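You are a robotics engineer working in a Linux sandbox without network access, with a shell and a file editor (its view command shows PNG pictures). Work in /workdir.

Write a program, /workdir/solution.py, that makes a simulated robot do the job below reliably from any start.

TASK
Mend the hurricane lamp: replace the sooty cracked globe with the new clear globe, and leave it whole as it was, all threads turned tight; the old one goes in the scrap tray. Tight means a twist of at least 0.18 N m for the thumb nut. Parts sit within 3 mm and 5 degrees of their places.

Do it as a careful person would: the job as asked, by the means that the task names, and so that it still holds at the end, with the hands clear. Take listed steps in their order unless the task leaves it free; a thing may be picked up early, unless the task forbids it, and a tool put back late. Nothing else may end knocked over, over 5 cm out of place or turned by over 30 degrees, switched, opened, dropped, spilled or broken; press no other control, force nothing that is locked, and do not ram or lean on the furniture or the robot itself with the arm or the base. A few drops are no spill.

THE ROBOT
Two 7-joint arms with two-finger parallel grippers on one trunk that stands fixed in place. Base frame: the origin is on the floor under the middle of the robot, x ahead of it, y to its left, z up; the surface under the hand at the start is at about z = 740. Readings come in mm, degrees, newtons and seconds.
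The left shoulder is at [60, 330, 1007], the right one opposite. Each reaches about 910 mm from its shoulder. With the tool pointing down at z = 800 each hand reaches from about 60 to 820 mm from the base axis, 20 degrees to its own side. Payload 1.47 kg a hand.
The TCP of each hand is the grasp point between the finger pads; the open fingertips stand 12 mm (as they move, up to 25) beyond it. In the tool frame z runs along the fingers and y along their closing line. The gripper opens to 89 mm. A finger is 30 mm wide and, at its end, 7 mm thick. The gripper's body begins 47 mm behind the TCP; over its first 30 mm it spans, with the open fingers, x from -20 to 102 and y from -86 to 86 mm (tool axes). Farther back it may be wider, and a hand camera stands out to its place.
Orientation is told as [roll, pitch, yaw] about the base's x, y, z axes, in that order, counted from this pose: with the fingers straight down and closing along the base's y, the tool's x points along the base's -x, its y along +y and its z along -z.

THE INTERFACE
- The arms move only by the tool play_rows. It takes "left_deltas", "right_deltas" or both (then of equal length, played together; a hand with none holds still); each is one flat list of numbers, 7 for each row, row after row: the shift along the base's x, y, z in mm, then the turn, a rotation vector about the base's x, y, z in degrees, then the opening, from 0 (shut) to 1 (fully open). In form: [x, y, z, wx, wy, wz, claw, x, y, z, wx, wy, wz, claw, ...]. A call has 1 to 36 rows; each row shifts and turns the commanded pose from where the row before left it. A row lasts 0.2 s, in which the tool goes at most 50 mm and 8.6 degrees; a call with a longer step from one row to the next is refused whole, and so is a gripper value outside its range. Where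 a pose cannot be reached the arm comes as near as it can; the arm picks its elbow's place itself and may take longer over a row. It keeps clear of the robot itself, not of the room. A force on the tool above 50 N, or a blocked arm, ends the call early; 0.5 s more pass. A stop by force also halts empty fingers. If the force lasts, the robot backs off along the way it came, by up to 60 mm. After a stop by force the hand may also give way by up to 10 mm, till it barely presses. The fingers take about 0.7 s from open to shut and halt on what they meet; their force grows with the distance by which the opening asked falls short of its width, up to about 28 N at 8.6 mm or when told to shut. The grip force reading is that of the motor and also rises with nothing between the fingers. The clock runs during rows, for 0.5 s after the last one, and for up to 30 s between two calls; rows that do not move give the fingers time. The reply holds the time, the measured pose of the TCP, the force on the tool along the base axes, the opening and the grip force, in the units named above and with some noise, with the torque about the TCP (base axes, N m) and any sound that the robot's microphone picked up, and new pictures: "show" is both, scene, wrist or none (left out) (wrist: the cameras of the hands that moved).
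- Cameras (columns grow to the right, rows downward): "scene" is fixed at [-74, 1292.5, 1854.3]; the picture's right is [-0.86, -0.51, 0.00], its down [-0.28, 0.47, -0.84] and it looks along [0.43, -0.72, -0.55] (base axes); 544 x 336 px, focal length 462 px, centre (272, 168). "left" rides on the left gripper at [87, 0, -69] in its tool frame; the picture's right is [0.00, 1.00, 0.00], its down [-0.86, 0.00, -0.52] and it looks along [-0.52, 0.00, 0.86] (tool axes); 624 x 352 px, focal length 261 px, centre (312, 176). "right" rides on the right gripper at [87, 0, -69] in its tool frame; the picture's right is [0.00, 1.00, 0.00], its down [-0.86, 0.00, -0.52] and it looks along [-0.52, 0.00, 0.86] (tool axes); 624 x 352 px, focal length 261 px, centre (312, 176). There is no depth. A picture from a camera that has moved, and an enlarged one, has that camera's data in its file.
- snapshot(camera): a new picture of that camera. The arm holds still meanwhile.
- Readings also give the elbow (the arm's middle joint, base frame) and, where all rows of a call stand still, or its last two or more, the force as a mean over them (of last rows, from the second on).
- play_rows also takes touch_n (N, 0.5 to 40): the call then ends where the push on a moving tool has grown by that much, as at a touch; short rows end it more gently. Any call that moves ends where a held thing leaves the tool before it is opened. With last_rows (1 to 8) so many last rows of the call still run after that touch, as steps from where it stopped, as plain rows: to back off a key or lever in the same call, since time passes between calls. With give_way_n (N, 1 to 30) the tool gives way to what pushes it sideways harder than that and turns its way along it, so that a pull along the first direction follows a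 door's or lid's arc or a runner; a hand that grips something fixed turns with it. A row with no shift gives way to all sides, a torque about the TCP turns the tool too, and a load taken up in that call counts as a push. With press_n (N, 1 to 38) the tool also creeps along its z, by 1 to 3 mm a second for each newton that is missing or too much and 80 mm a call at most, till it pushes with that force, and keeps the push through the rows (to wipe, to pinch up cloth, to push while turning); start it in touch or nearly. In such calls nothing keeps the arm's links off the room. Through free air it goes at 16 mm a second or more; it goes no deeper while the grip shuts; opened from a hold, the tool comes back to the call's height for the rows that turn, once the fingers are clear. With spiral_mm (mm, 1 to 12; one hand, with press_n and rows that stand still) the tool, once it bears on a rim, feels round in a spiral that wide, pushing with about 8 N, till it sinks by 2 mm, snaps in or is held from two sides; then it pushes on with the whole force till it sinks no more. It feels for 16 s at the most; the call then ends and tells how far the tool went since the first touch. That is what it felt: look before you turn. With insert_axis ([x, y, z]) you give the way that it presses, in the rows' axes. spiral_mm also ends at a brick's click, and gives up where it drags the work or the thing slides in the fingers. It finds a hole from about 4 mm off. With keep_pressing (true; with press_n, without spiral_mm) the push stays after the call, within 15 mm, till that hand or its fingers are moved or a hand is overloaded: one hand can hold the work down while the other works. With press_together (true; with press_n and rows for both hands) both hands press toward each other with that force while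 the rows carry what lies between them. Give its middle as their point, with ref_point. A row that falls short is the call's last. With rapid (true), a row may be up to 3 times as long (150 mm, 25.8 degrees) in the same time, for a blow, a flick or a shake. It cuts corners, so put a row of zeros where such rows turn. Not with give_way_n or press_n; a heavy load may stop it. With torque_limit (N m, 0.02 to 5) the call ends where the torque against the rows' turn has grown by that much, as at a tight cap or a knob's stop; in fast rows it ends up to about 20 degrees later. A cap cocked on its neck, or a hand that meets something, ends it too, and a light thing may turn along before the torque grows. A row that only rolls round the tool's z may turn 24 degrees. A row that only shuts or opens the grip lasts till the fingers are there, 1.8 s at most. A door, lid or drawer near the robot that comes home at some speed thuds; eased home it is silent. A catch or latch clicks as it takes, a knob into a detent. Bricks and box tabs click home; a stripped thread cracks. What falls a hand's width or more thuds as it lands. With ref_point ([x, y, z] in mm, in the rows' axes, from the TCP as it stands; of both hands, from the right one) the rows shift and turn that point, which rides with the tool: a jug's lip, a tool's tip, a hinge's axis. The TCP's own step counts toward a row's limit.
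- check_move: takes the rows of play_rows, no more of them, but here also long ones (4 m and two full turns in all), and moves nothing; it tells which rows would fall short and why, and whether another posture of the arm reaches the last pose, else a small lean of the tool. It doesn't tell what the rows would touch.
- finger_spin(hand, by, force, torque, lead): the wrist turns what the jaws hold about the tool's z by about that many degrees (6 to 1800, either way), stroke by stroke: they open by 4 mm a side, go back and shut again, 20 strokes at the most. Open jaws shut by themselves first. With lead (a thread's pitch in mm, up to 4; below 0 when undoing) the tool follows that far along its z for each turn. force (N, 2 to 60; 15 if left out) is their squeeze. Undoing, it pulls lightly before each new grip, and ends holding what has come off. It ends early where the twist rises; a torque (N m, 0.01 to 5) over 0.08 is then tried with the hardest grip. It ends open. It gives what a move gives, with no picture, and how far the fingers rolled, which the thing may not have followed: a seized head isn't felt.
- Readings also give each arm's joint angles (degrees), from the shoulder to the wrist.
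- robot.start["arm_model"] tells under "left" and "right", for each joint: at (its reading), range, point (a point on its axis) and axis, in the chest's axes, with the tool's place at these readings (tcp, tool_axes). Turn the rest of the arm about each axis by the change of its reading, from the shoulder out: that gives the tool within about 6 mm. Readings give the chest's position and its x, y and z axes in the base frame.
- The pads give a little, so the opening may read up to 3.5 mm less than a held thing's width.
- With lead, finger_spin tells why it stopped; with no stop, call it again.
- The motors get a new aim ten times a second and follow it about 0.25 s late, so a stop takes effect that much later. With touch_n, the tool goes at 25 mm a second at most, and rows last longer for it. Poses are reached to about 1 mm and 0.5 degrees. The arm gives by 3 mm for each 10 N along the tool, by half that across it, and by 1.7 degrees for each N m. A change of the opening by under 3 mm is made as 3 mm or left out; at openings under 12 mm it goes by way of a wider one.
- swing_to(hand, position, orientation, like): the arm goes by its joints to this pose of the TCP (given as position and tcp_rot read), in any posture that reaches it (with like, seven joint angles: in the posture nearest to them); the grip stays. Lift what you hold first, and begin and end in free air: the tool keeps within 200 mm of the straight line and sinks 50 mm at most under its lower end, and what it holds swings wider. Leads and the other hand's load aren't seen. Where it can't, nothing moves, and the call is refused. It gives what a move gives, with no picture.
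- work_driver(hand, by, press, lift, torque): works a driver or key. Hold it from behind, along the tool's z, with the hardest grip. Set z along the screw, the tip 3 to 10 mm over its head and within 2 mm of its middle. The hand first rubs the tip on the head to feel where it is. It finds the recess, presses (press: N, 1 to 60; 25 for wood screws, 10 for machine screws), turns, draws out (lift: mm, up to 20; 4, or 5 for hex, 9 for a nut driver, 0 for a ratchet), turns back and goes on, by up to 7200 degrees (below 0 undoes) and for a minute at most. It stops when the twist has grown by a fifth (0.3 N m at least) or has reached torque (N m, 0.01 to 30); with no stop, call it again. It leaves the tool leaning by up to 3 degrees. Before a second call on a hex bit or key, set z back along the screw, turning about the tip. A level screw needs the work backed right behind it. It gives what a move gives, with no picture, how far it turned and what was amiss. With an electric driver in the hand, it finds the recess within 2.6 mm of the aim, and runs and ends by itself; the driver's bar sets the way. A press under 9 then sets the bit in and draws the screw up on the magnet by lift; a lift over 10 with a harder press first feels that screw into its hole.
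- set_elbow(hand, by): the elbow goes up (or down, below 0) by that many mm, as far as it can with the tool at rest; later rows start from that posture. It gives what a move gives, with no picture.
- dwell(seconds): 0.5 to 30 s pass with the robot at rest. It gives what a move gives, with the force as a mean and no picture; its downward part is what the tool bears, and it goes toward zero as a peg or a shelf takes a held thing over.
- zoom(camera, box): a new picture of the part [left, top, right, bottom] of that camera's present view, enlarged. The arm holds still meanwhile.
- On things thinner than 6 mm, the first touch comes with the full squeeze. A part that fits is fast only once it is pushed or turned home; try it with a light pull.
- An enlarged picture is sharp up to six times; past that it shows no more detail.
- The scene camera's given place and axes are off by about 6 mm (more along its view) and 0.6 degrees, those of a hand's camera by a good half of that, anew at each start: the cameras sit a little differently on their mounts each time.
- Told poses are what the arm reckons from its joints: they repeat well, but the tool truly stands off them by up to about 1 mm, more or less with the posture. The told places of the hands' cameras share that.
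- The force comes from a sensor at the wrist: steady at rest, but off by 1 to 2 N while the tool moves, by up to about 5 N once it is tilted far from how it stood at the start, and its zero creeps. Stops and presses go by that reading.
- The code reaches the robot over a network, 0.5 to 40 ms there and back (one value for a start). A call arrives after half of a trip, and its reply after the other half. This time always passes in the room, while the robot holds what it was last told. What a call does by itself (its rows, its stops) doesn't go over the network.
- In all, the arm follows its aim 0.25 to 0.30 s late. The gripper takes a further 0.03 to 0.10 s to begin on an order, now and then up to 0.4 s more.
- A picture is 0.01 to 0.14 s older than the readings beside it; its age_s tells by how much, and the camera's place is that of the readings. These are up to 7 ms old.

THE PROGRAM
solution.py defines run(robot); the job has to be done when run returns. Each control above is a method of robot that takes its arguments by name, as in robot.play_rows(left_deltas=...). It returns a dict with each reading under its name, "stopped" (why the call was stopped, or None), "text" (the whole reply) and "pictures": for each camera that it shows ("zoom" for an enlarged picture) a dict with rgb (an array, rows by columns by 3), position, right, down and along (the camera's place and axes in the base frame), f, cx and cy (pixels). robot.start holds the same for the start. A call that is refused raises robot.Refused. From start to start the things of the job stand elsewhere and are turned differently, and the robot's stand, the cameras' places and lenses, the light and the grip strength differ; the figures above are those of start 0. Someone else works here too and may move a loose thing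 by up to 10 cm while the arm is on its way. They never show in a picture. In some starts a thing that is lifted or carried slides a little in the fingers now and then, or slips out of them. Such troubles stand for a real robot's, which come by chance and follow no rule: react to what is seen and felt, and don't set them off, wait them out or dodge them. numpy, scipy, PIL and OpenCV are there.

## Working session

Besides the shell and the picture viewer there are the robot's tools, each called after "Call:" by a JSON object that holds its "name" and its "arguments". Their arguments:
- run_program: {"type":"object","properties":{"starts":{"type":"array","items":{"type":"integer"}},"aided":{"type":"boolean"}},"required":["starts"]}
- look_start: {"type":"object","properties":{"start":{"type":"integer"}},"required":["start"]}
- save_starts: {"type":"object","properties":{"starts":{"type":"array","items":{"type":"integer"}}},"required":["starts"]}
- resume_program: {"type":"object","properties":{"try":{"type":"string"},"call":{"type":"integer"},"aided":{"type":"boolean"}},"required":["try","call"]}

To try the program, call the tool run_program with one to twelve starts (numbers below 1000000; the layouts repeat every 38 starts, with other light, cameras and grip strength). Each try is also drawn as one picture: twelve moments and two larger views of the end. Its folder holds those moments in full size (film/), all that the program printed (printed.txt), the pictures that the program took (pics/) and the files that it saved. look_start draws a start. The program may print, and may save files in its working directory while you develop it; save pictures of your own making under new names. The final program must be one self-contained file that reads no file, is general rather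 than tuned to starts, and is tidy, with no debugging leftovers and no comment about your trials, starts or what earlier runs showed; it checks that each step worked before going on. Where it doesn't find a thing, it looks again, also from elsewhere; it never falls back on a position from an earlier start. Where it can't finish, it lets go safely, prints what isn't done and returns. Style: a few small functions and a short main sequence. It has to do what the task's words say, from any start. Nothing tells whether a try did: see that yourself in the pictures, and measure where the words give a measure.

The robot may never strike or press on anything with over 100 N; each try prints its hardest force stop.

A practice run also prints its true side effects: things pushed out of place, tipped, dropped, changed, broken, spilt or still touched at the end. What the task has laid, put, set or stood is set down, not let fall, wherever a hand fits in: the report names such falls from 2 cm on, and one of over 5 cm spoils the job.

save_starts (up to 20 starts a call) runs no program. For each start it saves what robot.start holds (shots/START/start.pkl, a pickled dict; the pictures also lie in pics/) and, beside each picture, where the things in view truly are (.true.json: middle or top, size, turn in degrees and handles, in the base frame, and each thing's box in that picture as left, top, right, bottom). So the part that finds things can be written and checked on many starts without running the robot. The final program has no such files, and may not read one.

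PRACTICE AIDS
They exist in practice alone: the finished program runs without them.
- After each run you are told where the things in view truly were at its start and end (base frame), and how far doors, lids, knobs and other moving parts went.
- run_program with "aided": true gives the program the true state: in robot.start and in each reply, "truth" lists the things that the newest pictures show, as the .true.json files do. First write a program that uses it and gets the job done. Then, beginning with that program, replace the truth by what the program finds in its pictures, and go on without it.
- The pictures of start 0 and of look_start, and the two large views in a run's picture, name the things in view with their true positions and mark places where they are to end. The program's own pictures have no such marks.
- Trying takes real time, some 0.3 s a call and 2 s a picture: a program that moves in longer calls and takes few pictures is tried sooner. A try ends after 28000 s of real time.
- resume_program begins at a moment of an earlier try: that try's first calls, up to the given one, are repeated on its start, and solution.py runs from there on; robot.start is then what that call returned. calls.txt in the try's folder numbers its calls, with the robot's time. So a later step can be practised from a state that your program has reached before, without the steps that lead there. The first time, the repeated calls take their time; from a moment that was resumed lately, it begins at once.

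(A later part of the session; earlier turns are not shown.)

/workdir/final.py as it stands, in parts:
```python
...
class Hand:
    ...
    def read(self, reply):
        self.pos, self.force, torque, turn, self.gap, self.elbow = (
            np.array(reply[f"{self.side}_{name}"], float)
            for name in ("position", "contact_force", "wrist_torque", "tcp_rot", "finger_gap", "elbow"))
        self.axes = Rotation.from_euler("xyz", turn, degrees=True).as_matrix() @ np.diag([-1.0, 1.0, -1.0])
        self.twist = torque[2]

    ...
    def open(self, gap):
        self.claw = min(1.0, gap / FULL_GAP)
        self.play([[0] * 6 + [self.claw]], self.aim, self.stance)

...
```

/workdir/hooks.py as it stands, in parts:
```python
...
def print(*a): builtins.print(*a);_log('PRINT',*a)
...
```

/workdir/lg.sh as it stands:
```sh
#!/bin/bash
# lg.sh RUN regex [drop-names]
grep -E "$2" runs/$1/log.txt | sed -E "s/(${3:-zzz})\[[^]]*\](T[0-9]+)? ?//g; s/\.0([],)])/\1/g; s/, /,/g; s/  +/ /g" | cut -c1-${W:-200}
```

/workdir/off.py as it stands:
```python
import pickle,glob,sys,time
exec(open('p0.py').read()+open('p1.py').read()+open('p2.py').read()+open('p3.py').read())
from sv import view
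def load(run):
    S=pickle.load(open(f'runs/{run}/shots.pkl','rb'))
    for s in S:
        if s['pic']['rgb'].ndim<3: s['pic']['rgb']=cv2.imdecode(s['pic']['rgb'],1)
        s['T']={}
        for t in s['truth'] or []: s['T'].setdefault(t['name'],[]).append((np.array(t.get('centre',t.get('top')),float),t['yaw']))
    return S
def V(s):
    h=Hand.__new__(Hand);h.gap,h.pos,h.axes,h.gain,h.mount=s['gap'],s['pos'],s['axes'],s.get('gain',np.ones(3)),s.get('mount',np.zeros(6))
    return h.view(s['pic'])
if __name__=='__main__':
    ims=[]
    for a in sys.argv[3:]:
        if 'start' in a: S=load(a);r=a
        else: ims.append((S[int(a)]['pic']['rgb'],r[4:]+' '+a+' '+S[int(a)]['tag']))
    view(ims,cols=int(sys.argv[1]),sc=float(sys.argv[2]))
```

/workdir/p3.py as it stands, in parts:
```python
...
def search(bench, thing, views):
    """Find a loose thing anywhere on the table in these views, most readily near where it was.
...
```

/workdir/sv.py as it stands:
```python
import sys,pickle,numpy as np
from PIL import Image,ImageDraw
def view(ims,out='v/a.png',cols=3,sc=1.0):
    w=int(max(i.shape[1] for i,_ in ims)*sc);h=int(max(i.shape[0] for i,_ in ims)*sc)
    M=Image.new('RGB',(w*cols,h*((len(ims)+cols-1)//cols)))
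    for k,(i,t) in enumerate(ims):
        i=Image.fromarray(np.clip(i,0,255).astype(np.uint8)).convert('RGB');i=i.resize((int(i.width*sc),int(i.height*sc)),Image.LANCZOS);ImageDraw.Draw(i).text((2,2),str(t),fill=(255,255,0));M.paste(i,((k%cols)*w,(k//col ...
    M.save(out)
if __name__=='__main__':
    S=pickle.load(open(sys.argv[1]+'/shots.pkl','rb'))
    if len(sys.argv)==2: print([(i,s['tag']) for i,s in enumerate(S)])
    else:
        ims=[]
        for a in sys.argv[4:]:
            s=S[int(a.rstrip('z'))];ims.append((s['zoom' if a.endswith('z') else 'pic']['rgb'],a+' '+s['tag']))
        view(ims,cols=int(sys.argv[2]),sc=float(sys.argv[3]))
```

Call:
{"name": "run_program", "arguments": {"starts": [199,171,172,173,174,175,176,177,178,179,180,181], "aided": true}}

```text
start 199: the program ran to its end; ended at 912 s after 570 calls; force stops 0; side effects: none; picture: runs/062_start199/film.png
truly, at the start (base frame, mm): lamp tank middle [670.0, 351.0, 831.0], turned -178.0 degrees; clear globe middle [465.0, 152.0, 795.0], turned 36.0 degrees; lamp crown middle [670.0, 351.0, 934.0], turned -178.0 degrees; thumb nut middle [738.0, 353.0, 918.0], turned -178.0 degrees; thumb nut middle [602.0, 348.0, 918.0], turned -178.0 degrees; sooty cracked globe middle [670.0, 351.0, 851.0], turned -178.0 degrees; scrap tray top [726.0, 186.0, 744.0], turned 88.0 degrees
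truly, at the end (base frame, mm): lamp tank middle [671.0, 342.0, 831.0], turned 175.0 degrees; clear globe middle [672.0, 341.0, 851.0], turned 55.0 degrees; lamp crown middle [671.0, 341.0, 934.0], turned 175.0 degrees; thumb nut middle [739.0, 335.0, 918.0], turned -56.0 degrees; thumb nut middle [603.0, 348.0, 918.0], turned -42.0 degrees; sooty cracked globe middle [726.0, 184.0, 799.0], turned 167.0 degrees; scrap tray top [726.0, 186.0, 744.0], turned 88.0 degrees
The lamp is mended.

start 171: the program ran to its end; ended at 1192 s after 696 calls; force stops 0; side effects: none; picture: runs/062_start171/film.png
truly, at the start (base frame, mm): lamp tank middle [602.0, 21.0, 831.0], turned -125.0 degrees; clear globe middle [491.0, -184.0, 795.0], turned 86.0 degrees; lamp crown middle [602.0, 21.0, 934.0], turned -125.0 degrees; thumb nut middle [641.0, 77.0, 918.0], turned -125.0 degrees; thumb nut middle [563.0, -35.0, 918.0], turned -125.0 degrees; sooty cracked globe middle [602.0, 21.0, 851.0], turned -125.0 degrees; scrap tray top [676.0, -224.0, 744.0], turned -93.0 degrees
truly, at the end (base frame, mm): lamp tank middle [611.0, 14.0, 831.0], turned -129.0 degrees; clear globe middle [612.0, 14.0, 851.0], turned 140.0 degrees; lamp crown middle [611.0, 14.0, 934.0], turned -129.0 degrees; thumb nut middle [653.0, 67.0, 918.0], turned 21.0 degrees; thumb nut middle [568.0, -39.0, 918.0], turned 11.0 degrees; sooty cracked globe middle [672.0, -227.0, 799.0], turned -146.0 degrees
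fit crown: the crown hangs badly in the fingers
fit crown: the crown hangs badly in the fingers
fit crown: the crown hangs badly in the fingers
The lamp is mended.

start 172: the program ran to its end; ended at 889 s after 567 calls; force stops 0; side effects: none; picture: runs/062_start172/film.png
truly, at the start (base frame, mm): lamp tank middle [627.0, 142.0, 831.0], turned -49.0 degrees; clear globe middle [505.0, -29.0, 795.0], turned -117.0 degrees; lamp crown middle [627.0, 142.0, 934.0], turned -49.0 degrees; thumb nut middle [582.0, 193.0, 918.0], turned -49.0 degrees; thumb nut middle [671.0, 91.0, 918.0], turned -49.0 degrees; sooty cracked globe middle [627.0, 142.0, 851.0], turned -49.0 degrees; scrap tray top [692.0, -123.0, 744.0], turned -87.0 degrees
truly, at the end (base frame, mm): lamp tank middle [618.0, 138.0, 831.0], turned -43.0 degrees; clear globe middle [619.0, 138.0, 851.0], turned -96.0 degrees; lamp crown middle [618.0, 138.0, 934.0], turned -43.0 degrees; thumb nut middle [568.0, 184.0, 918.0], turned 84.0 degrees; thumb nut middle [668.0, 92.0, 918.0], turned 76.0 degrees; sooty cracked globe middle [694.0, -124.0, 799.0], turned -56.0 degrees; scrap tray top [692.0, -123.0, 744.0], turned -87.0 degrees; perch ring middle [615.0, 520.0, 746.0], turned -90.0 degrees
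The lamp is mended.

start 173: the program ran to its end; ended at 912 s after 589 calls; force stops 0; side effects: none; picture: runs/062_start173/film.png
truly, at the start (base frame, mm): lamp tank middle [576.0, 185.0, 831.0], turned -88.0 degrees; clear globe middle [450.0, 2.0, 795.0], turned -80.0 degrees; lamp crown middle [576.0, 185.0, 934.0], turned -88.0 degrees; thumb nut middle [574.0, 252.0, 918.0], turned -88.0 degrees; thumb nut middle [578.0, 117.0, 918.0], turned -88.0 degrees; sooty cracked globe middle [576.0, 185.0, 851.0], turned -88.0 degrees; scrap tray top [670.0, 8.0, 744.0], turned -80.0 degrees
truly, at the end (base frame, mm): lamp tank middle [572.0, 182.0, 831.0], turned -81.0 degrees; clear globe middle [572.0, 183.0, 851.0], turned -77.0 degrees; lamp crown middle [572.0, 182.0, 934.0], turned -81.0 degrees; thumb nut middle [561.0, 249.0, 918.0], turned 38.0 degrees; thumb nut middle [583.0, 115.0, 918.0], turned 75.0 degrees; sooty cracked globe middle [672.0, 8.0, 799.0], turned -63.0 degrees; scrap tray top [670.0, 8.0, 744.0], turned -80.0 degrees; perch ring middle [565.0, 520.0, 746.0], turned -90.0 degrees
The lamp is mended.

start 174: the program ran to its end; ended at 998 s after 602 calls; force stops 0; side effects: none; picture: runs/062_start174/film.png
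truly, at the start (base frame, mm): lamp tank middle [595.0, 72.0, 831.0], turned -93.0 degrees; clear globe middle [597.0, -113.0, 795.0], turned 11.0 degrees; lamp crown middle [595.0, 72.0, 934.0], turned -93.0 degrees; thumb nut middle [598.0, 140.0, 918.0], turned -93.0 degrees; thumb nut middle [592.0, 4.0, 918.0], turned -93.0 degrees; sooty cracked globe middle [595.0, 72.0, 851.0], turned -93.0 degrees; scrap tray top [776.0, -92.0, 744.0], turned -60.0 degrees
truly, at the end (base frame, mm): lamp tank middle [594.0, 68.0, 831.0], turned -90.0 degrees; clear globe middle [595.0, 68.0, 851.0], turned -16.0 degrees; lamp crown middle [594.0, 68.0, 934.0], turned -90.0 degrees; thumb nut middle [594.0, 136.0, 918.0], turned 25.0 degrees; thumb nut middle [594.0, 0.0, 918.0], turned 61.0 degrees; sooty cracked globe middle [790.0, -92.0, 799.0], turned -125.0 degrees; scrap tray top [776.0, -92.0, 744.0], turned -60.0 degrees
fit new globe: the new globe is not where it was
The lamp is mended.

start 175: the program ran to its end; ended at 919 s after 596 calls; force stops 0; side effects: none; picture: runs/062_start175/film.png
truly, at the start (base frame, mm): lamp tank middle [658.0, 150.0, 831.0], turned -62.0 degrees; clear globe middle [494.0, -11.0, 795.0], turned 168.0 degrees; lamp crown middle [658.0, 150.0, 934.0], turned -62.0 degrees; thumb nut middle [627.0, 211.0, 918.0], turned -62.0 degrees; thumb nut middle [690.0, 90.0, 918.0], turned -62.0 degrees; sooty cracked globe middle [658.0, 150.0, 851.0], turned -62.0 degrees; scrap tray top [711.0, -110.0, 744.0], turned -89.0 degrees
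truly, at the end (base frame, mm): lamp tank middle [649.0, 142.0, 831.0], turned -53.0 degrees; clear globe middle [649.0, 142.0, 851.0], turned -174.0 degrees; lamp crown middle [649.0, 142.0, 934.0], turned -53.0 degrees; thumb nut middle [608.0, 196.0, 918.0], turned 79.0 degrees; thumb nut middle [690.0, 88.0, 918.0], turned 95.0 degrees; sooty cracked globe middle [713.0, -111.0, 799.0], turned -67.0 degrees; scrap tray top [711.0, -110.0, 744.0], turned -89.0 degrees
The lamp is mended.

start 176: the program ran to its end; ended at 907 s after 568 calls; force stops 0; side effects: none; picture: runs/062_start176/film.png
truly, at the start (base frame, mm): lamp tank middle [629.0, 234.0, 831.0], turned -95.0 degrees; clear globe middle [474.0, -10.0, 795.0], turned 179.0 degrees; lamp crown middle [629.0, 234.0, 934.0], turned -95.0 degrees; thumb nut middle [636.0, 301.0, 918.0], turned -95.0 degrees; thumb nut middle [623.0, 166.0, 918.0], turned -95.0 degrees; sooty cracked globe middle [629.0, 234.0, 851.0], turned -95.0 degrees; scrap tray top [795.0, -49.0, 744.0], turned 67.0 degrees
truly, at the end (base frame, mm): lamp tank middle [631.0, 230.0, 831.0], turned -97.0 degrees; clear globe middle [631.0, 229.0, 851.0], turned 165.0 degrees; lamp crown middle [631.0, 230.0, 934.0], turned -97.0 degrees; thumb nut middle [639.0, 298.0, 918.0], turned 43.0 degrees; thumb nut middle [622.0, 163.0, 918.0], turned 27.0 degrees
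The lamp is mended.

start 177: the program ran to its end; ended at 868 s after 566 calls; force stops 0; side effects: none; picture: runs/062_start177/film.png
truly, at the start (base frame, mm): lamp tank middle [480.0, 140.0, 831.0], turned -90.0 degrees; clear globe middle [541.0, -38.0, 795.0], turned 52.0 degrees; lamp crown middle [480.0, 140.0, 934.0], turned -90.0 degrees; thumb nut middle [480.0, 208.0, 918.0], turned -90.0 degrees; thumb nut middle [481.0, 72.0, 918.0], turned -90.0 degrees; sooty cracked globe middle [480.0, 140.0, 851.0], turned -90.0 degrees; scrap tray top [690.0, 44.0, 744.0], turned 7.0 degrees
truly, at the end (base frame, mm): lamp tank middle [483.0, 140.0, 831.0], turned -84.0 degrees; clear globe middle [484.0, 139.0, 851.0], turned 51.0 degrees; lamp crown middle [483.0, 140.0, 934.0], turned -84.0 degrees; thumb nut middle [476.0, 208.0, 918.0], turned 28.0 degrees; thumb nut middle [490.0, 72.0, 918.0], turned 58.0 degrees; sooty cracked globe middle [691.0, 44.0, 799.0], turned -60.0 degrees; scrap tray top [690.0, 44.0, 744.0], turned 7.0 degrees; perch ring middle [615.0, 570.0, 746.0], turned -90.0 degrees
The lamp is mended.

start 178: the program ran to its end; ended at 897 s after 569 calls; force stops 0; side effects: none; picture: runs/062_start178/film.png
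truly, at the start (base frame, mm): lamp tank middle [588.0, 301.0, 831.0], turned -114.0 degrees; clear globe middle [547.0, -67.0, 795.0], turned 11.0 degrees; lamp crown middle [588.0, 301.0, 934.0], turned -114.0 degrees; thumb nut middle [615.0, 363.0, 918.0], turned -114.0 degrees; thumb nut middle [561.0, 238.0, 918.0], turned -114.0 degrees; sooty cracked globe middle [588.0, 301.0, 851.0], turned -114.0 degrees; scrap tray top [749.0, -53.0, 744.0], turned -93.0 degrees
truly, at the end (base frame, mm): lamp tank middle [591.0, 303.0, 831.0], turned -114.0 degrees; clear globe middle [590.0, 305.0, 851.0], turned 74.0 degrees; lamp crown middle [591.0, 304.0, 934.0], turned -114.0 degrees; thumb nut middle [618.0, 366.0, 918.0], turned 5.0 degrees; thumb nut middle [563.0, 241.0, 918.0], turned 37.0 degrees; sooty cracked globe middle [748.0, -53.0, 799.0], turned 172.0 degrees
The lamp is mended.

start 179: the program ran to its end; ended at 917 s after 561 calls; force stops 0; side effects: none; picture: runs/062_start179/film.png
truly, at the start (base frame, mm): lamp tank middle [671.0, 66.0, 831.0], turned -113.0 degrees; clear globe middle [469.0, -129.0, 795.0], turned 170.0 degrees; lamp crown middle [671.0, 66.0, 934.0], turned -113.0 degrees; thumb nut middle [698.0, 129.0, 918.0], turned -113.0 degrees; thumb nut middle [645.0, 3.0, 918.0], turned -113.0 degrees; sooty cracked globe middle [671.0, 66.0, 851.0], turned -113.0 degrees; scrap tray top [699.0, -142.0, 744.0], turned -104.0 degrees
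truly, at the end (base frame, mm): lamp tank middle [670.0, 70.0, 831.0], turned -111.0 degrees; clear globe middle [671.0, 70.0, 851.0], turned 145.0 degrees; lamp crown middle [670.0, 71.0, 934.0], turned -111.0 degrees; thumb nut middle [695.0, 134.0, 918.0], turned 74.0 degrees; thumb nut middle [646.0, 7.0, 918.0], turned 19.0 degrees; sooty cracked globe middle [702.0, -143.0, 799.0], turned -63.0 degrees; scrap tray top [699.0, -142.0, 744.0], turned -104.0 degrees; perch ring middle [565.0, 470.0, 746.0], turned -90.0 degrees; feeder dish middle [555.0, 710.0, 800.0], turned -90.0 degrees
The lamp is mended.

start 180: the program ran to its end; ended at 939 s after 586 calls; force stops 0; side effects: none; picture: runs/062_start180/film.png
truly, at the start (base frame, mm): lamp tank middle [672.0, 84.0, 831.0], turned -106.0 degrees; clear globe middle [551.0, -98.0, 795.0], turned 152.0 degrees; lamp crown middle [672.0, 84.0, 934.0], turned -106.0 degrees; thumb nut middle [691.0, 150.0, 918.0], turned -106.0 degrees; thumb nut middle [653.0, 19.0, 918.0], turned -106.0 degrees; sooty cracked globe middle [672.0, 84.0, 851.0], turned -106.0 degrees; scrap tray top [754.0, -172.0, 744.0], turned -91.0 degrees
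truly, at the end (base frame, mm): lamp tank middle [672.0, 87.0, 831.0], turned -104.0 degrees; clear globe middle [673.0, 87.0, 851.0], turned 129.0 degrees; lamp crown middle [672.0, 87.0, 934.0], turned -104.0 degrees; thumb nut middle [688.0, 153.0, 918.0], turned 71.0 degrees; thumb nut middle [656.0, 20.0, 918.0], turned 17.0 degrees; sooty cracked globe middle [753.0, -170.0, 799.0], turned -132.0 degrees
The lamp is mended.

start 181: the program ran to its end; ended at 947 s after 606 calls; force stops 0; side effects: none; picture: runs/062_start181/film.png
truly, at the start (base frame, mm): lamp tank middle [590.0, 159.0, 831.0], turned -114.0 degrees; clear globe middle [350.0, -17.0, 795.0], turned -41.0 degrees; lamp crown middle [590.0, 159.0, 934.0], turned -114.0 degrees; thumb nut middle [618.0, 221.0, 918.0], turned -114.0 degrees; thumb nut middle [562.0, 97.0, 918.0], turned -114.0 degrees; sooty cracked globe middle [590.0, 159.0, 851.0], turned -114.0 degrees; scrap tray top [656.0, -37.0, 744.0], turned -83.0 degrees
truly, at the end (base frame, mm): lamp tank middle [594.0, 151.0, 831.0], turned -115.0 degrees; clear globe middle [594.0, 150.0, 851.0], turned 28.0 degrees; lamp crown middle [594.0, 151.0, 934.0], turned -115.0 degrees; thumb nut middle [622.0, 213.0, 918.0], turned 36.0 degrees; thumb nut middle [566.0, 90.0, 918.0], turned -26.0 degrees; sooty cracked globe middle [656.0, -37.0, 799.0], turned -176.0 degrees; scrap tray top [656.0, -37.0, 744.0], turned -83.0 degrees; perch ring middle [565.0, 570.0, 746.0], turned -90.0 degrees
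remove nut: the thumb nut slipped out of the fingers
The lamp is mended.
```

```bash
cd /workdir; W=220 ./lg.sh 062_start171 'fit_crown|PIC|!|STOP|PRINT|grasp|CROWN|fit_circle.*blue|lower' 'tank|tray|nut|scrap|sooty|clear' | awk '/fit_crown/{p=1} /start_nut/{p=0} p' | grep -v "zoom $" | head -64; W=220 ./lg.sh 062_start178 'fit_new|PIC|place_lamp|25.7|lower' 'crown|tray|nut|scrap|sooty' | awk '/fit_new/{p=1} p' | grep -v "zoom $" | awk '$2!="PIC" || $7$8!=k {print} $2=="PIC"{k=$7$8}' | head -40
```

```text
 484.1 > fit_crown 
 494.3 PIC 34 call 290 snapshot crown[600,210,776,-98] 
 494.3 find CROWN [600.17,209.98,740] 30 -> ([602.17,209.98,740],81,0.857)
 500.0 grasp L crown -> None pos [601.5,209.9,788.5] F [0.5,0,0.6] tw 0 gap 43.6 J [-5,31,19,108,-14,44,13]
 506.8 PIC 35 call 298 snapshot crown[602,24,985,-121]T8 
 506.8 PIC 37 call 300 snapshot crown[602,24,985,-121]T8 
 506.8 find CROWN_HOLE [640.64,79.08,979] 26 -> ([640.64,78.58,979],0,0.988)
 506.8 fit_circle blue light [640.64,78.58,979] 3.7 -> ([640.61,78.89,979],3.81)
 506.8 find CROWN_HOLE [566.87,-35.17,979] 26 -> ([590.87,-28.67,979],0,0.842)
 506.8 fit_circle blue light [590.87,-28.67,979] 3.7 -> ([590.89,-28.54,979],2.95)
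 506.8 PRINT fit crown: the crown hangs badly in the fingers
 527.5 lower L [599.36,210.13,788.5] -> 21.6 pos [600.1,210.2,810.1] F [0.1,0,0.6] tw 0 gap 43.1 J [-7,29,21,108,-14,46,10]
 543.6 PIC 39 call 320 snapshot crown[598,211,776,-101] 
 545.0 PIC 40 call 322 snapshot crown[598,211,776,-101] 
 547.8 PIC 41 call 324 snapshot crown[598,211,776,-101] 
 549.2 PIC 42 call 326 snapshot crown[598,211,776,-101] 
 549.2 > fit_crown 
 580.5 PIC 43 call 331 snapshot crown[598,211,776,-101] 
 580.5 find CROWN [598,212,740] 30 -> ([600,210,740],78,0.868)
 586.4 grasp L crown -> None pos [600.5,210.6,789.4] F [0.4,0.1,0.2] tw 0 gap 43.6 J [-3,31,17,108,-13,43,9]
 593.0 PIC 44 call 339 snapshot crown[600,23,990,-120]T7 
 593.0 PIC 46 call 341 snapshot crown[599,23,989,-120]T7 
 593.0 find CROWN_HOLE [639.04,80.02,979.9] 26 -> ([639.54,62.02,979.9],0,0.862)
 593.0 fit_circle blue light [639.54,62.02,979.9] 3.7 -> ([639.35,61.95,979.9],3.01)
 593.0 find CROWN_HOLE [564.97,-34.04,979.9] 26 -> ([570.47,-37.04,979.9],0,0.952)
 593.0 fit_circle blue light [570.47,-37.04,979.9] 3.7 -> ([570.15,-36.95,979.9],3.86)
 593.0 PRINT fit crown: the crown hangs badly in the fingers
 613.9 lower L [480.82,-129.74,789.4] -> 16.7 pos [481.8,-129.5,806.1] F [0.6,0.2,0.9] tw 0.01 gap 42.9 J [26,44,28,86,-23,56,13]
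 631.0 PIC 48 call 361 snapshot crown[479,-128,776,-134] 
 632.4 PIC 49 call 363 snapshot crown[479,-128,776,-134] 
 635.2 PIC 50 call 365 snapshot crown[479,-128,776,-134] 
 636.6 PIC 51 call 367 snapshot crown[479,-128,776,-134] 
 636.6 > fit_crown 
 668.5 PIC 52 call 372 snapshot crown[479,-128,776,-134] 
 668.5 find CROWN [480,-128,740] 30 -> ([482,-128,740],45,0.867)
 674.4 grasp L crown -> None pos [482.4,-128,789.1] F [0.8,0.2,0.4] tw 0.01 gap 43.6 J [12,54,49,85,-44,61,26]
 681.2 PIC 53 call 380 snapshot crown[599,22,987,-121]T6 
 681.2 PIC 55 call 382 snapshot crown[599,22,987,-121]T6 
 681.2 find CROWN_HOLE [639.19,79.05,978.7] 26 -> ([640.19,61.55,978.7],0,0.894)
 681.2 fit_circle blue light [640.19,61.55,978.7] 3.7 -> ([639.95,61.45,978.7],3.1)
 681.2 find CROWN_HOLE [565.12,-35.01,978.7] 26 -> ([572.12,-37.01,978.7],0,0.974)
 681.2 fit_circle blue light [572.12,-37.01,978.7] 3.7 -> ([572.13,-36.72,978.7],3.77)
 681.2 PRINT fit crown: the crown hangs badly in the fingers
 702.2 lower L [580.24,210.15,789.1] -> 17.5 pos [580.4,209.3,806.6] F [0.7,0.5,1.1] tw 0 gap 43.6 J [-29,34,46,111,-32,49,22]
 717.1 PIC 57 call 402 snapshot crown[578,211,776,-101] 
 718.5 PIC 58 call 404 snapshot crown[578,211,776,-101] 
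 721.4 PIC 59 call 406 snapshot crown[578,211,776,-101] 
 722.9 PIC 60 call 408 snapshot crown[578,211,776,-101] 
 722.9 > fit_crown 
 754.2 PIC 61 call 413 snapshot crown[578,211,776,-101] 
 754.2 find CROWN [576,212,740] 30 -> ([580,212,740],78,0.858)
 759.9 grasp L crown -> None pos [580.1,211.6,788.7] F [1,0,0.6] tw 0.02 gap 43.6 J [-6,28,20,113,-14,42,10]
 766.6 PIC 62 call 421 snapshot crown[601,24,1002,-121] 
 766.6 PIC 64 call 423 snapshot crown[600,23,1002,-121] 
 766.6 find CROWN_HOLE [639.67,80.02,979.3] 26 -> ([636.17,81.52,979.3],0,0.99)
 766.6 fit_circle blue light [636.17,81.52,979.3] 3.7 -> ([636.23,81.79,979.3],3.83)
 766.6 find CROWN_HOLE [565.6,-34.04,979.3] 26 -> ([566.1,-35.04,979.3],0,0.99)
 766.6 fit_circle blue light [566.1,-35.04,979.3] 3.7 -> ([565.95,-34.8,979.3],3.83)
 776.9 lower L [603.7,21.18,946.6] -> 0.698 pos [604.2,20.9,947.3] F [1.1,-0.4,0.9] tw 0.01 gap 43.6 J [9,35,30,76,-17,73,4]
 780.9 PIC 66 call 436 snapshot crown[603,22,934,-123] 
 793.5 PIC 68 call 442 snapshot crown[603,22,934,-123] 
 798.2 grasp L thumb nut -> None pos [479.7,129.4,766.1] F [0.8,0.1,0.4] tw 0.01 gap 23.5 J [4,21,21,130,-14,32,31]
 806.3 PIC 70 call 451 snapshot crown[603,22,934,-123] 
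 813.6 lower L [639.57,79.81,944] -> -0.6 pos [639.9,79.9,943.4] F [1.4,-0.1,0.7] tw 0.02 gap 23.5 J [16,34,11,74,-7,72,153]
 411.4 > fit_new_globe 
 415.7 PIC 26 call 244 snapshot tank[587,302,831,-111] clear[547,-67,795,11] 
 415.7 place_lamp [587.14,302.2,740] 69.0 -> None
 415.7 place_lamp [587.09,302.36,922] 69.2 -> None
 424.6 fit_circle light [546.25,-67.5,850] 25.7 -> ([546.17,-67.31,850],26.1)
 440.6 PIC 30 call 260 snapshot tank[587,302,831,-111] clear[588,304,921,77] 
 449.8 lower L [588.09,302.65,912.4] -> -0.5 pos [588.6,302.6,911.9] F [-0.3,-0.1,0.8] tw 0 gap 53.2 J [0,14,4,108,-1,58,31]
 455.1 PIC 31 call 270 snapshot tank[587,302,831,-111] clear[589,304,851,77] 
 455.1 place_lamp [588.59,300.86,740] 69.0 -> None
 455.1 place_lamp [587.17,302.42,922] 69.3 -> None
 455.1 fit_circle light [588.42,303.67,906] 25.7 -> ([588.43,303.62,906],26)
 469.8 lower L [586.8,302.02,912.6] -> -0.1 pos [587.4,302.1,912.5] F [0,0.5,0.5] tw -0.01 gap 52.8 J [0,14,3,108,-1,58,31]
 475.3 PIC 33 call 287 snapshot tank[587,302,831,-111] clear[586,303,851,76] 
 475.3 place_lamp [587.17,300.92,740] 69.0 -> None
 475.3 place_lamp [586.78,302.31,922] 69.3 -> None
 475.3 fit_circle light [586.78,303.56,906] 25.7 -> ([585.88,302.93,906],26)
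 497.5 place_lamp [586.78,300.81,740] 69.0 -> None
 497.5 place_lamp [586.75,302.21,922] 69.3 -> None
 507.7 lower L [587.49,301.84,947.08] -> 0.622 pos [588.3,301.8,947.7] F [0.6,-0.3,0.9] tw -0.03 gap 43.5 J [-2,12,5,105,-1,63,-15]
 511.6 PIC 40 call 315 snapshot tank[587,303,831,-111] clear[586,303,851,77] 
 511.6 place_lamp [588.25,300.71,740] 69.0 -> None
 511.6 place_lamp [587.32,302.49,922] 69.6 -> None
 544.3 lower L [612.1,364.7,944] -> 0.3 pos [611.9,365.4,944.3] F [-0.9,0.5,0.1] tw -0.01 gap 23.5 J [-6,17,2,99,-1,64,151]
 581.1 PIC 46 call 356 snapshot tank[587,305,831,-112] clear[586,306,851,75] 
 604.2 lower L [562.2,240.81,944] -> 0.6 pos [561.5,240,944.6] F [0.1,-0.1,-0.2] tw 0.01 gap 23.5 J [-101,-36,97,108,38,72,123]
 628.2 PIC 50 call 387 snapshot tank[587,304,831,-112] clear[586,305,851,75] 
 628.2 place_lamp [584.32,303.99,740] 67.5 -> None
 628.2 place_lamp [587.1,303.82,929.33] 68.0 -> None
 653.6 PIC 52 call 401 snapshot tank[588,304,831,-112] clear[586,305,851,75] 
 762.8 PIC 54 call 479 snapshot tank[588,305,831,-112] clear[587,306,851,75] 
 762.8 place_lamp [587.1,303.82,740] 67.5 -> None
 762.8 place_lamp [587.63,304.31,927.17] 68.3 -> None
 785.8 PIC 56 call 493 snapshot tank[588,304,831,-111] clear[587,306,851,76] 
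 891.0 PIC 58 call 565 snapshot tank[591,303,831,-114] clear[590,305,851,74] 
 891.0 place_lamp [590.63,302.81,740] 67.5 -> None
 891.0 place_lamp [590.44,302.96,925] 66.7 -> None
```

```bash
cd /workdir; python off.py 2 1.0 062_start171 37 38 47 56 65 44
```

```text
(no output)
```

View /workdir/v/a.png

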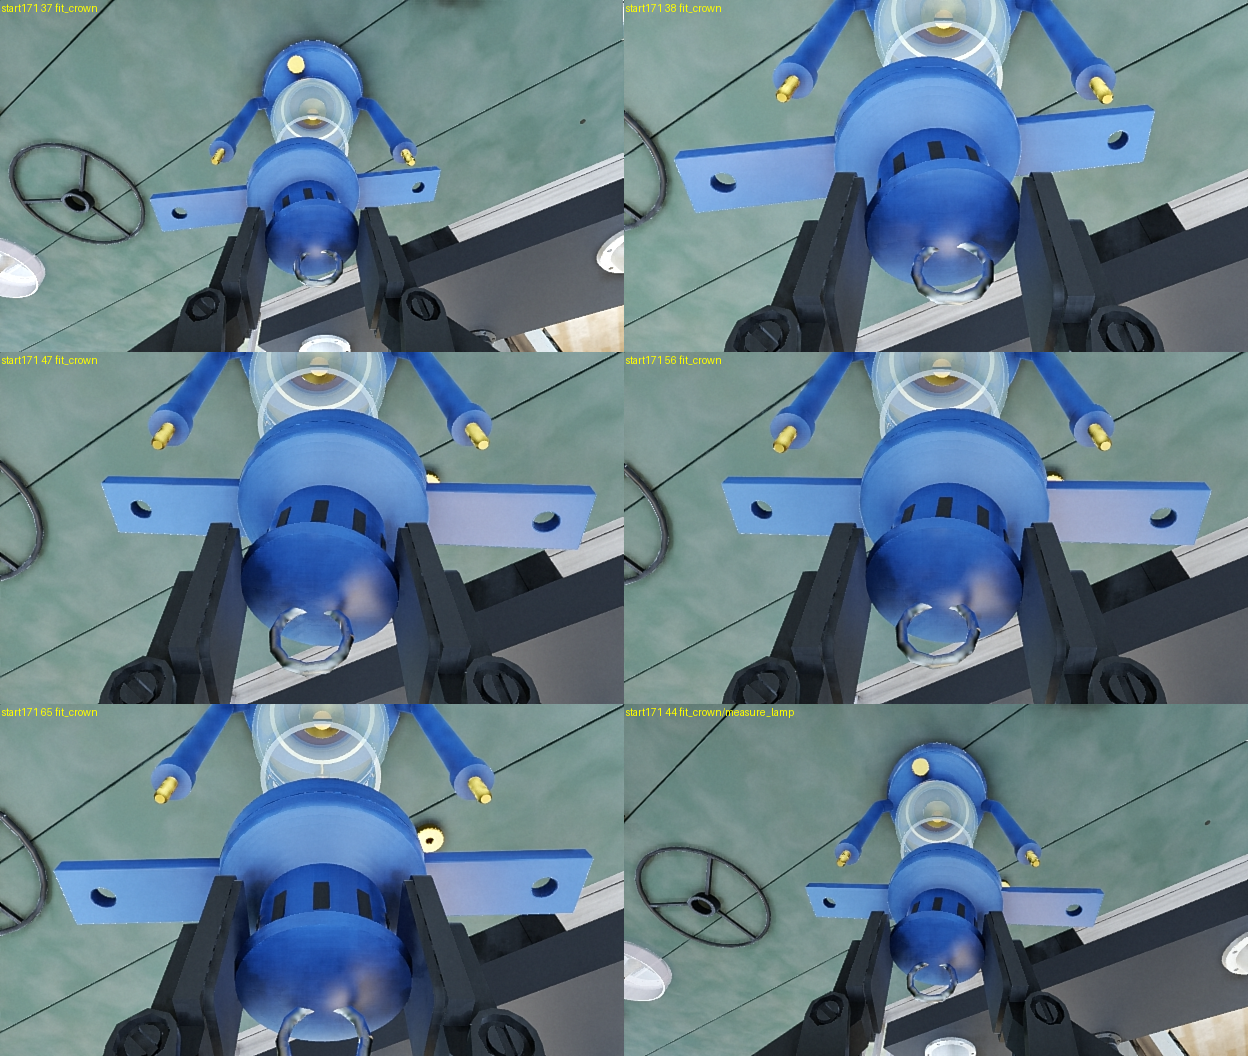

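```bash
cd /workdir; for r in runs/0[3-6]*; do n=$(grep -c . $r/printed.txt 2>/dev/null); [ "${n:-0}" -gt 2 ] && [ ! -z "$(grep -l 'survey' $r/log.txt 2>/dev/null)" ] && echo "$r: $(sort $r/printed.txt | uniq -c | sed -E 's/^ +//; s/the //g; s/ of fingers//' | cut -c1-60 | tr '\n' ';')"; done | cut -c6-260; python - <<'E'
import glob,re
# crown state at sighting in every run
for r in sorted(glob.glob('runs/0[3-6]*')):
    try: L=open(r+'/log.txt').read().split('\n')
    except: continue
    o=[]
    for i,l in enumerate(L):
        if 'HOLE' in l and 'NUT_HOLE' not in l and 'PIC' in L[i-1]:
            m=re.search(r'crown\[\d+,-?\d+,(\d+),-?\d+\](T\d+)?',L[i-2])
            if m: o.append(m[1]+(m[2] or ''))
    if any(int(x[:4].split('T')[0])<998 or 'T' in x for x in o): print(r[5:],o)
E
```

```text
030_start45: 1                 ~~~~~^^^^^^^^^^^^^^^^^^^^^^^^^^^^;3            ~^^^^^^^^;1            ~~~~~~~~~^^^^^^^^^^^^^^^^^^^^^^^^^^^^^^^^^^^^^^;1          ~^^^^^^^;1     got = runpy.run_path("solution.py")["run"](Robot());1     hand.move(hand.within_
031_start45: 3 flat 2;3 now upside down?;
034_start102: 1 Not done: fit new globe, fit crown, start nut, start nut, ;7 fit new globe: lamp is not where it was;3 remove crown: lamp is not where it was;
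034_start112: 1 Not done: remove nut, remove nut, remove crown, scrap old ;1 remove nut: stopped in row 13 (left hand): force on tool p;5 remove nut: robot refused: row 1 steps farther than a row ;1 remove nut: thumb nut slipped out;7 stand clear: robot r
034_start41: 1 The lamp is mended.;5 fit crown: lamp is not where it was;5 fit new globe: lamp is not where it was;1 scrap old globe: old globe slipped out;
034_start45: 1 Not done: tighten nut, finish;1 fit new globe: fingers missed new globe;7 tighten nut: robot refused: it found no way there; nothing;
034_start81: 1 Not done: scrap old globe, fit new globe, fit crown, start;1 remove nut: thumb nut is not where it was;1 scrap old globe: old globe does not stand in tray;6 scrap old globe: old globe is not in sight;
036_start76: 1 The lamp is mended.;1 remove nut: thumb nut slipped out;1 start nut: a stud is not in sight;
036_start81: 1 The lamp is mended.;1 remove nut: thumb nut slipped out;1 start nut: thumb nut is not where it was;2 start nut: there is no free way;
038_start103: 1 Not done: tighten nut, finish;7 tighten nut: left hand fell short;
038_start91: 1 The lamp is mended.;3 scrap old globe: an outline is not clear in picture;
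038_start92: 1 The lamp is mended.;1 fit crown: crown does not go down over stud;1 fit crown: crown hangs badly in fingers;1 start nut: an outline is not clear in picture;
040_start119: 1 The lamp is mended.;1 scrap old globe: old globe is not where it was;1 scrap old globe: scrap tray is not where it was;
040_start121: 1 Not done: scrap old globe, fit new globe, fit crown, start;3 scrap old globe: old globe is not in sight;3 scrap old globe: old globe is not where it was;1 scrap old globe: old globe slipped out;
040_start122: 1 The lamp is mended.;2 tighten nut: there is no free way;
044_start116: 1 False;7 scrap old globe: old globe lies where no hand can take it;
046_start114: 7 scrap old globe: left hand fell short;
047_start118: 7 scrap old globe: old globe lies where no hand can take it;
048_start99: 4 scrap old globe: old globe is not in sight;3 scrap old globe: old globe is not where it was;
049_start125: 1 The lamp is mended.;3 get bearings: nuts do not stand where lamp was seen;3 start nut: an outline is not clear in picture;
049_start131: 1 The lamp is mended.;1 remove nut: thumb nut slipped out;1 scrap old globe: old globe slipped out;
049_start134: 1 The lamp is mended.;1 fit crown: crown is not where it was;1 remove nut: there is no free way;
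049_start135: 1 Not done: fit crown, start nut, start nut, tighten nut, ti;6 fit crown: crown does not come to rest where it should;1 fit crown: crown hangs badly in fingers;7 stand clear: crown does not come to rest where it should;
049_start136: 1 The lamp is mended.;2 tighten nut: there is no free way;
050_start118: 1 True;3 scrap old globe: old globe will not stand;
051_start118: 1 False;9 scrap old globe: old globe lies where no hand can get at i;
053_start114: 9 scrap old globe: left hand fell short;
054_start123: 2 scrap old globe: old globe is not in sight;7 scrap old globe: right hand fell short;
055_start114: 1               ~~~~~~~~~~^^^;2            ~^^^^^^^^;1          ~^^^^^^^;1     got = runpy.run_path("solution.py")["run"](Robot());1     raise Setback(f"{thing.name} is not in sight");1     search(bench, part, bench.views);1     survey(b);ta
056_start100: 9 scrap old globe: left hand fell short;
057_start100: 1 False;2 scrap old globe: left hand fell short;7 scrap old globe: old globe will not stand;
058_start100: 1 False;9 scrap old globe: old globe lies where no hand can get at i;
059_start139: 1 The lamp is mended.;1 start nut: an outline is not clear in picture;2 tighten nut: right hand fell short;
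059_start145: 1 The lamp is mended.;3 tighten nut: there is no free way;
060_start153: 1 The lamp is mended.;1 fit new globe: fingers missed new globe;1 remove crown: crown slipped out;
060_start154: 1 Not done: fit new globe, fit crown, start nut, start nut, ;7 fit new globe: new globe is not in sight;2 fit new globe: new globe slipped out;
060_start157: 1 The lamp is mended.;2 tighten nut: a thumb nut does not come tight;
060_start159: 1 Not done: remove nut, remove nut, remove crown, scrap old ;9 remove nut: right hand cannot get at lamp;
062_start171: 1 The lamp is mended.;3 fit crown: crown hangs badly in fingers;
034_start57 ['990T5', '1002']
034_start82 ['1002T1']
034_start89 ['1002T1']
036_start112 ['1001T3', '1003']
036_start78 ['1002T1']
038_start92 ['1001T3', '1003', '1002']
038_start99 ['1002T1']
040_start115 ['1002T1']
049_start129 ['1001T3', '1002']
049_start135 ['990T9']
059_start138 ['1002T4', '1002']
059_start144 ['987T7', '1002']
060_start152 ['1002T1']
060_start155 ['1001T4', '1001']
061_start167 ['1002T1']
062_start171 ['985T8', '989T7', '987T6', '1002']
062_start175 ['991T1']
```

```bash
cd /workdir; python - <<'E'
import glob,re,collections,numpy as np
C=collections.Counter();D=collections.Counter()
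for r in sorted(glob.glob('runs/0[3-6]*')):
    try: T=open(r+'/log.txt').read()
    except: continue
    if 'is mended' not in T: continue
    L=[l for l in T.split('\n') if 'PIC' in l and 'tank[' in l and 'crown[' in l and 'clear[' in l]
    if not L: continue
    g=lambda n:np.array(eval(re.search(n+r'(\[[^\]]*\])',L[-1])[1]))
    C[tuple(sorted(abs(g('clear')-g('tank'))[:2].tolist()))+(int(g('clear')[2]),)]+=1;D[tuple(sorted(abs(g('crown')-g('tank'))[:2].tolist()))+(int(g('crown')[2]),)]+=1
print(C,D)
E
```

```text
Counter({(0, 1, 851): 51, (1, 1, 851): 29, (0, 0, 851): 16, (1, 2, 851): 3}) Counter({(0, 0, 934): 82, (0, 1, 934): 17})
```

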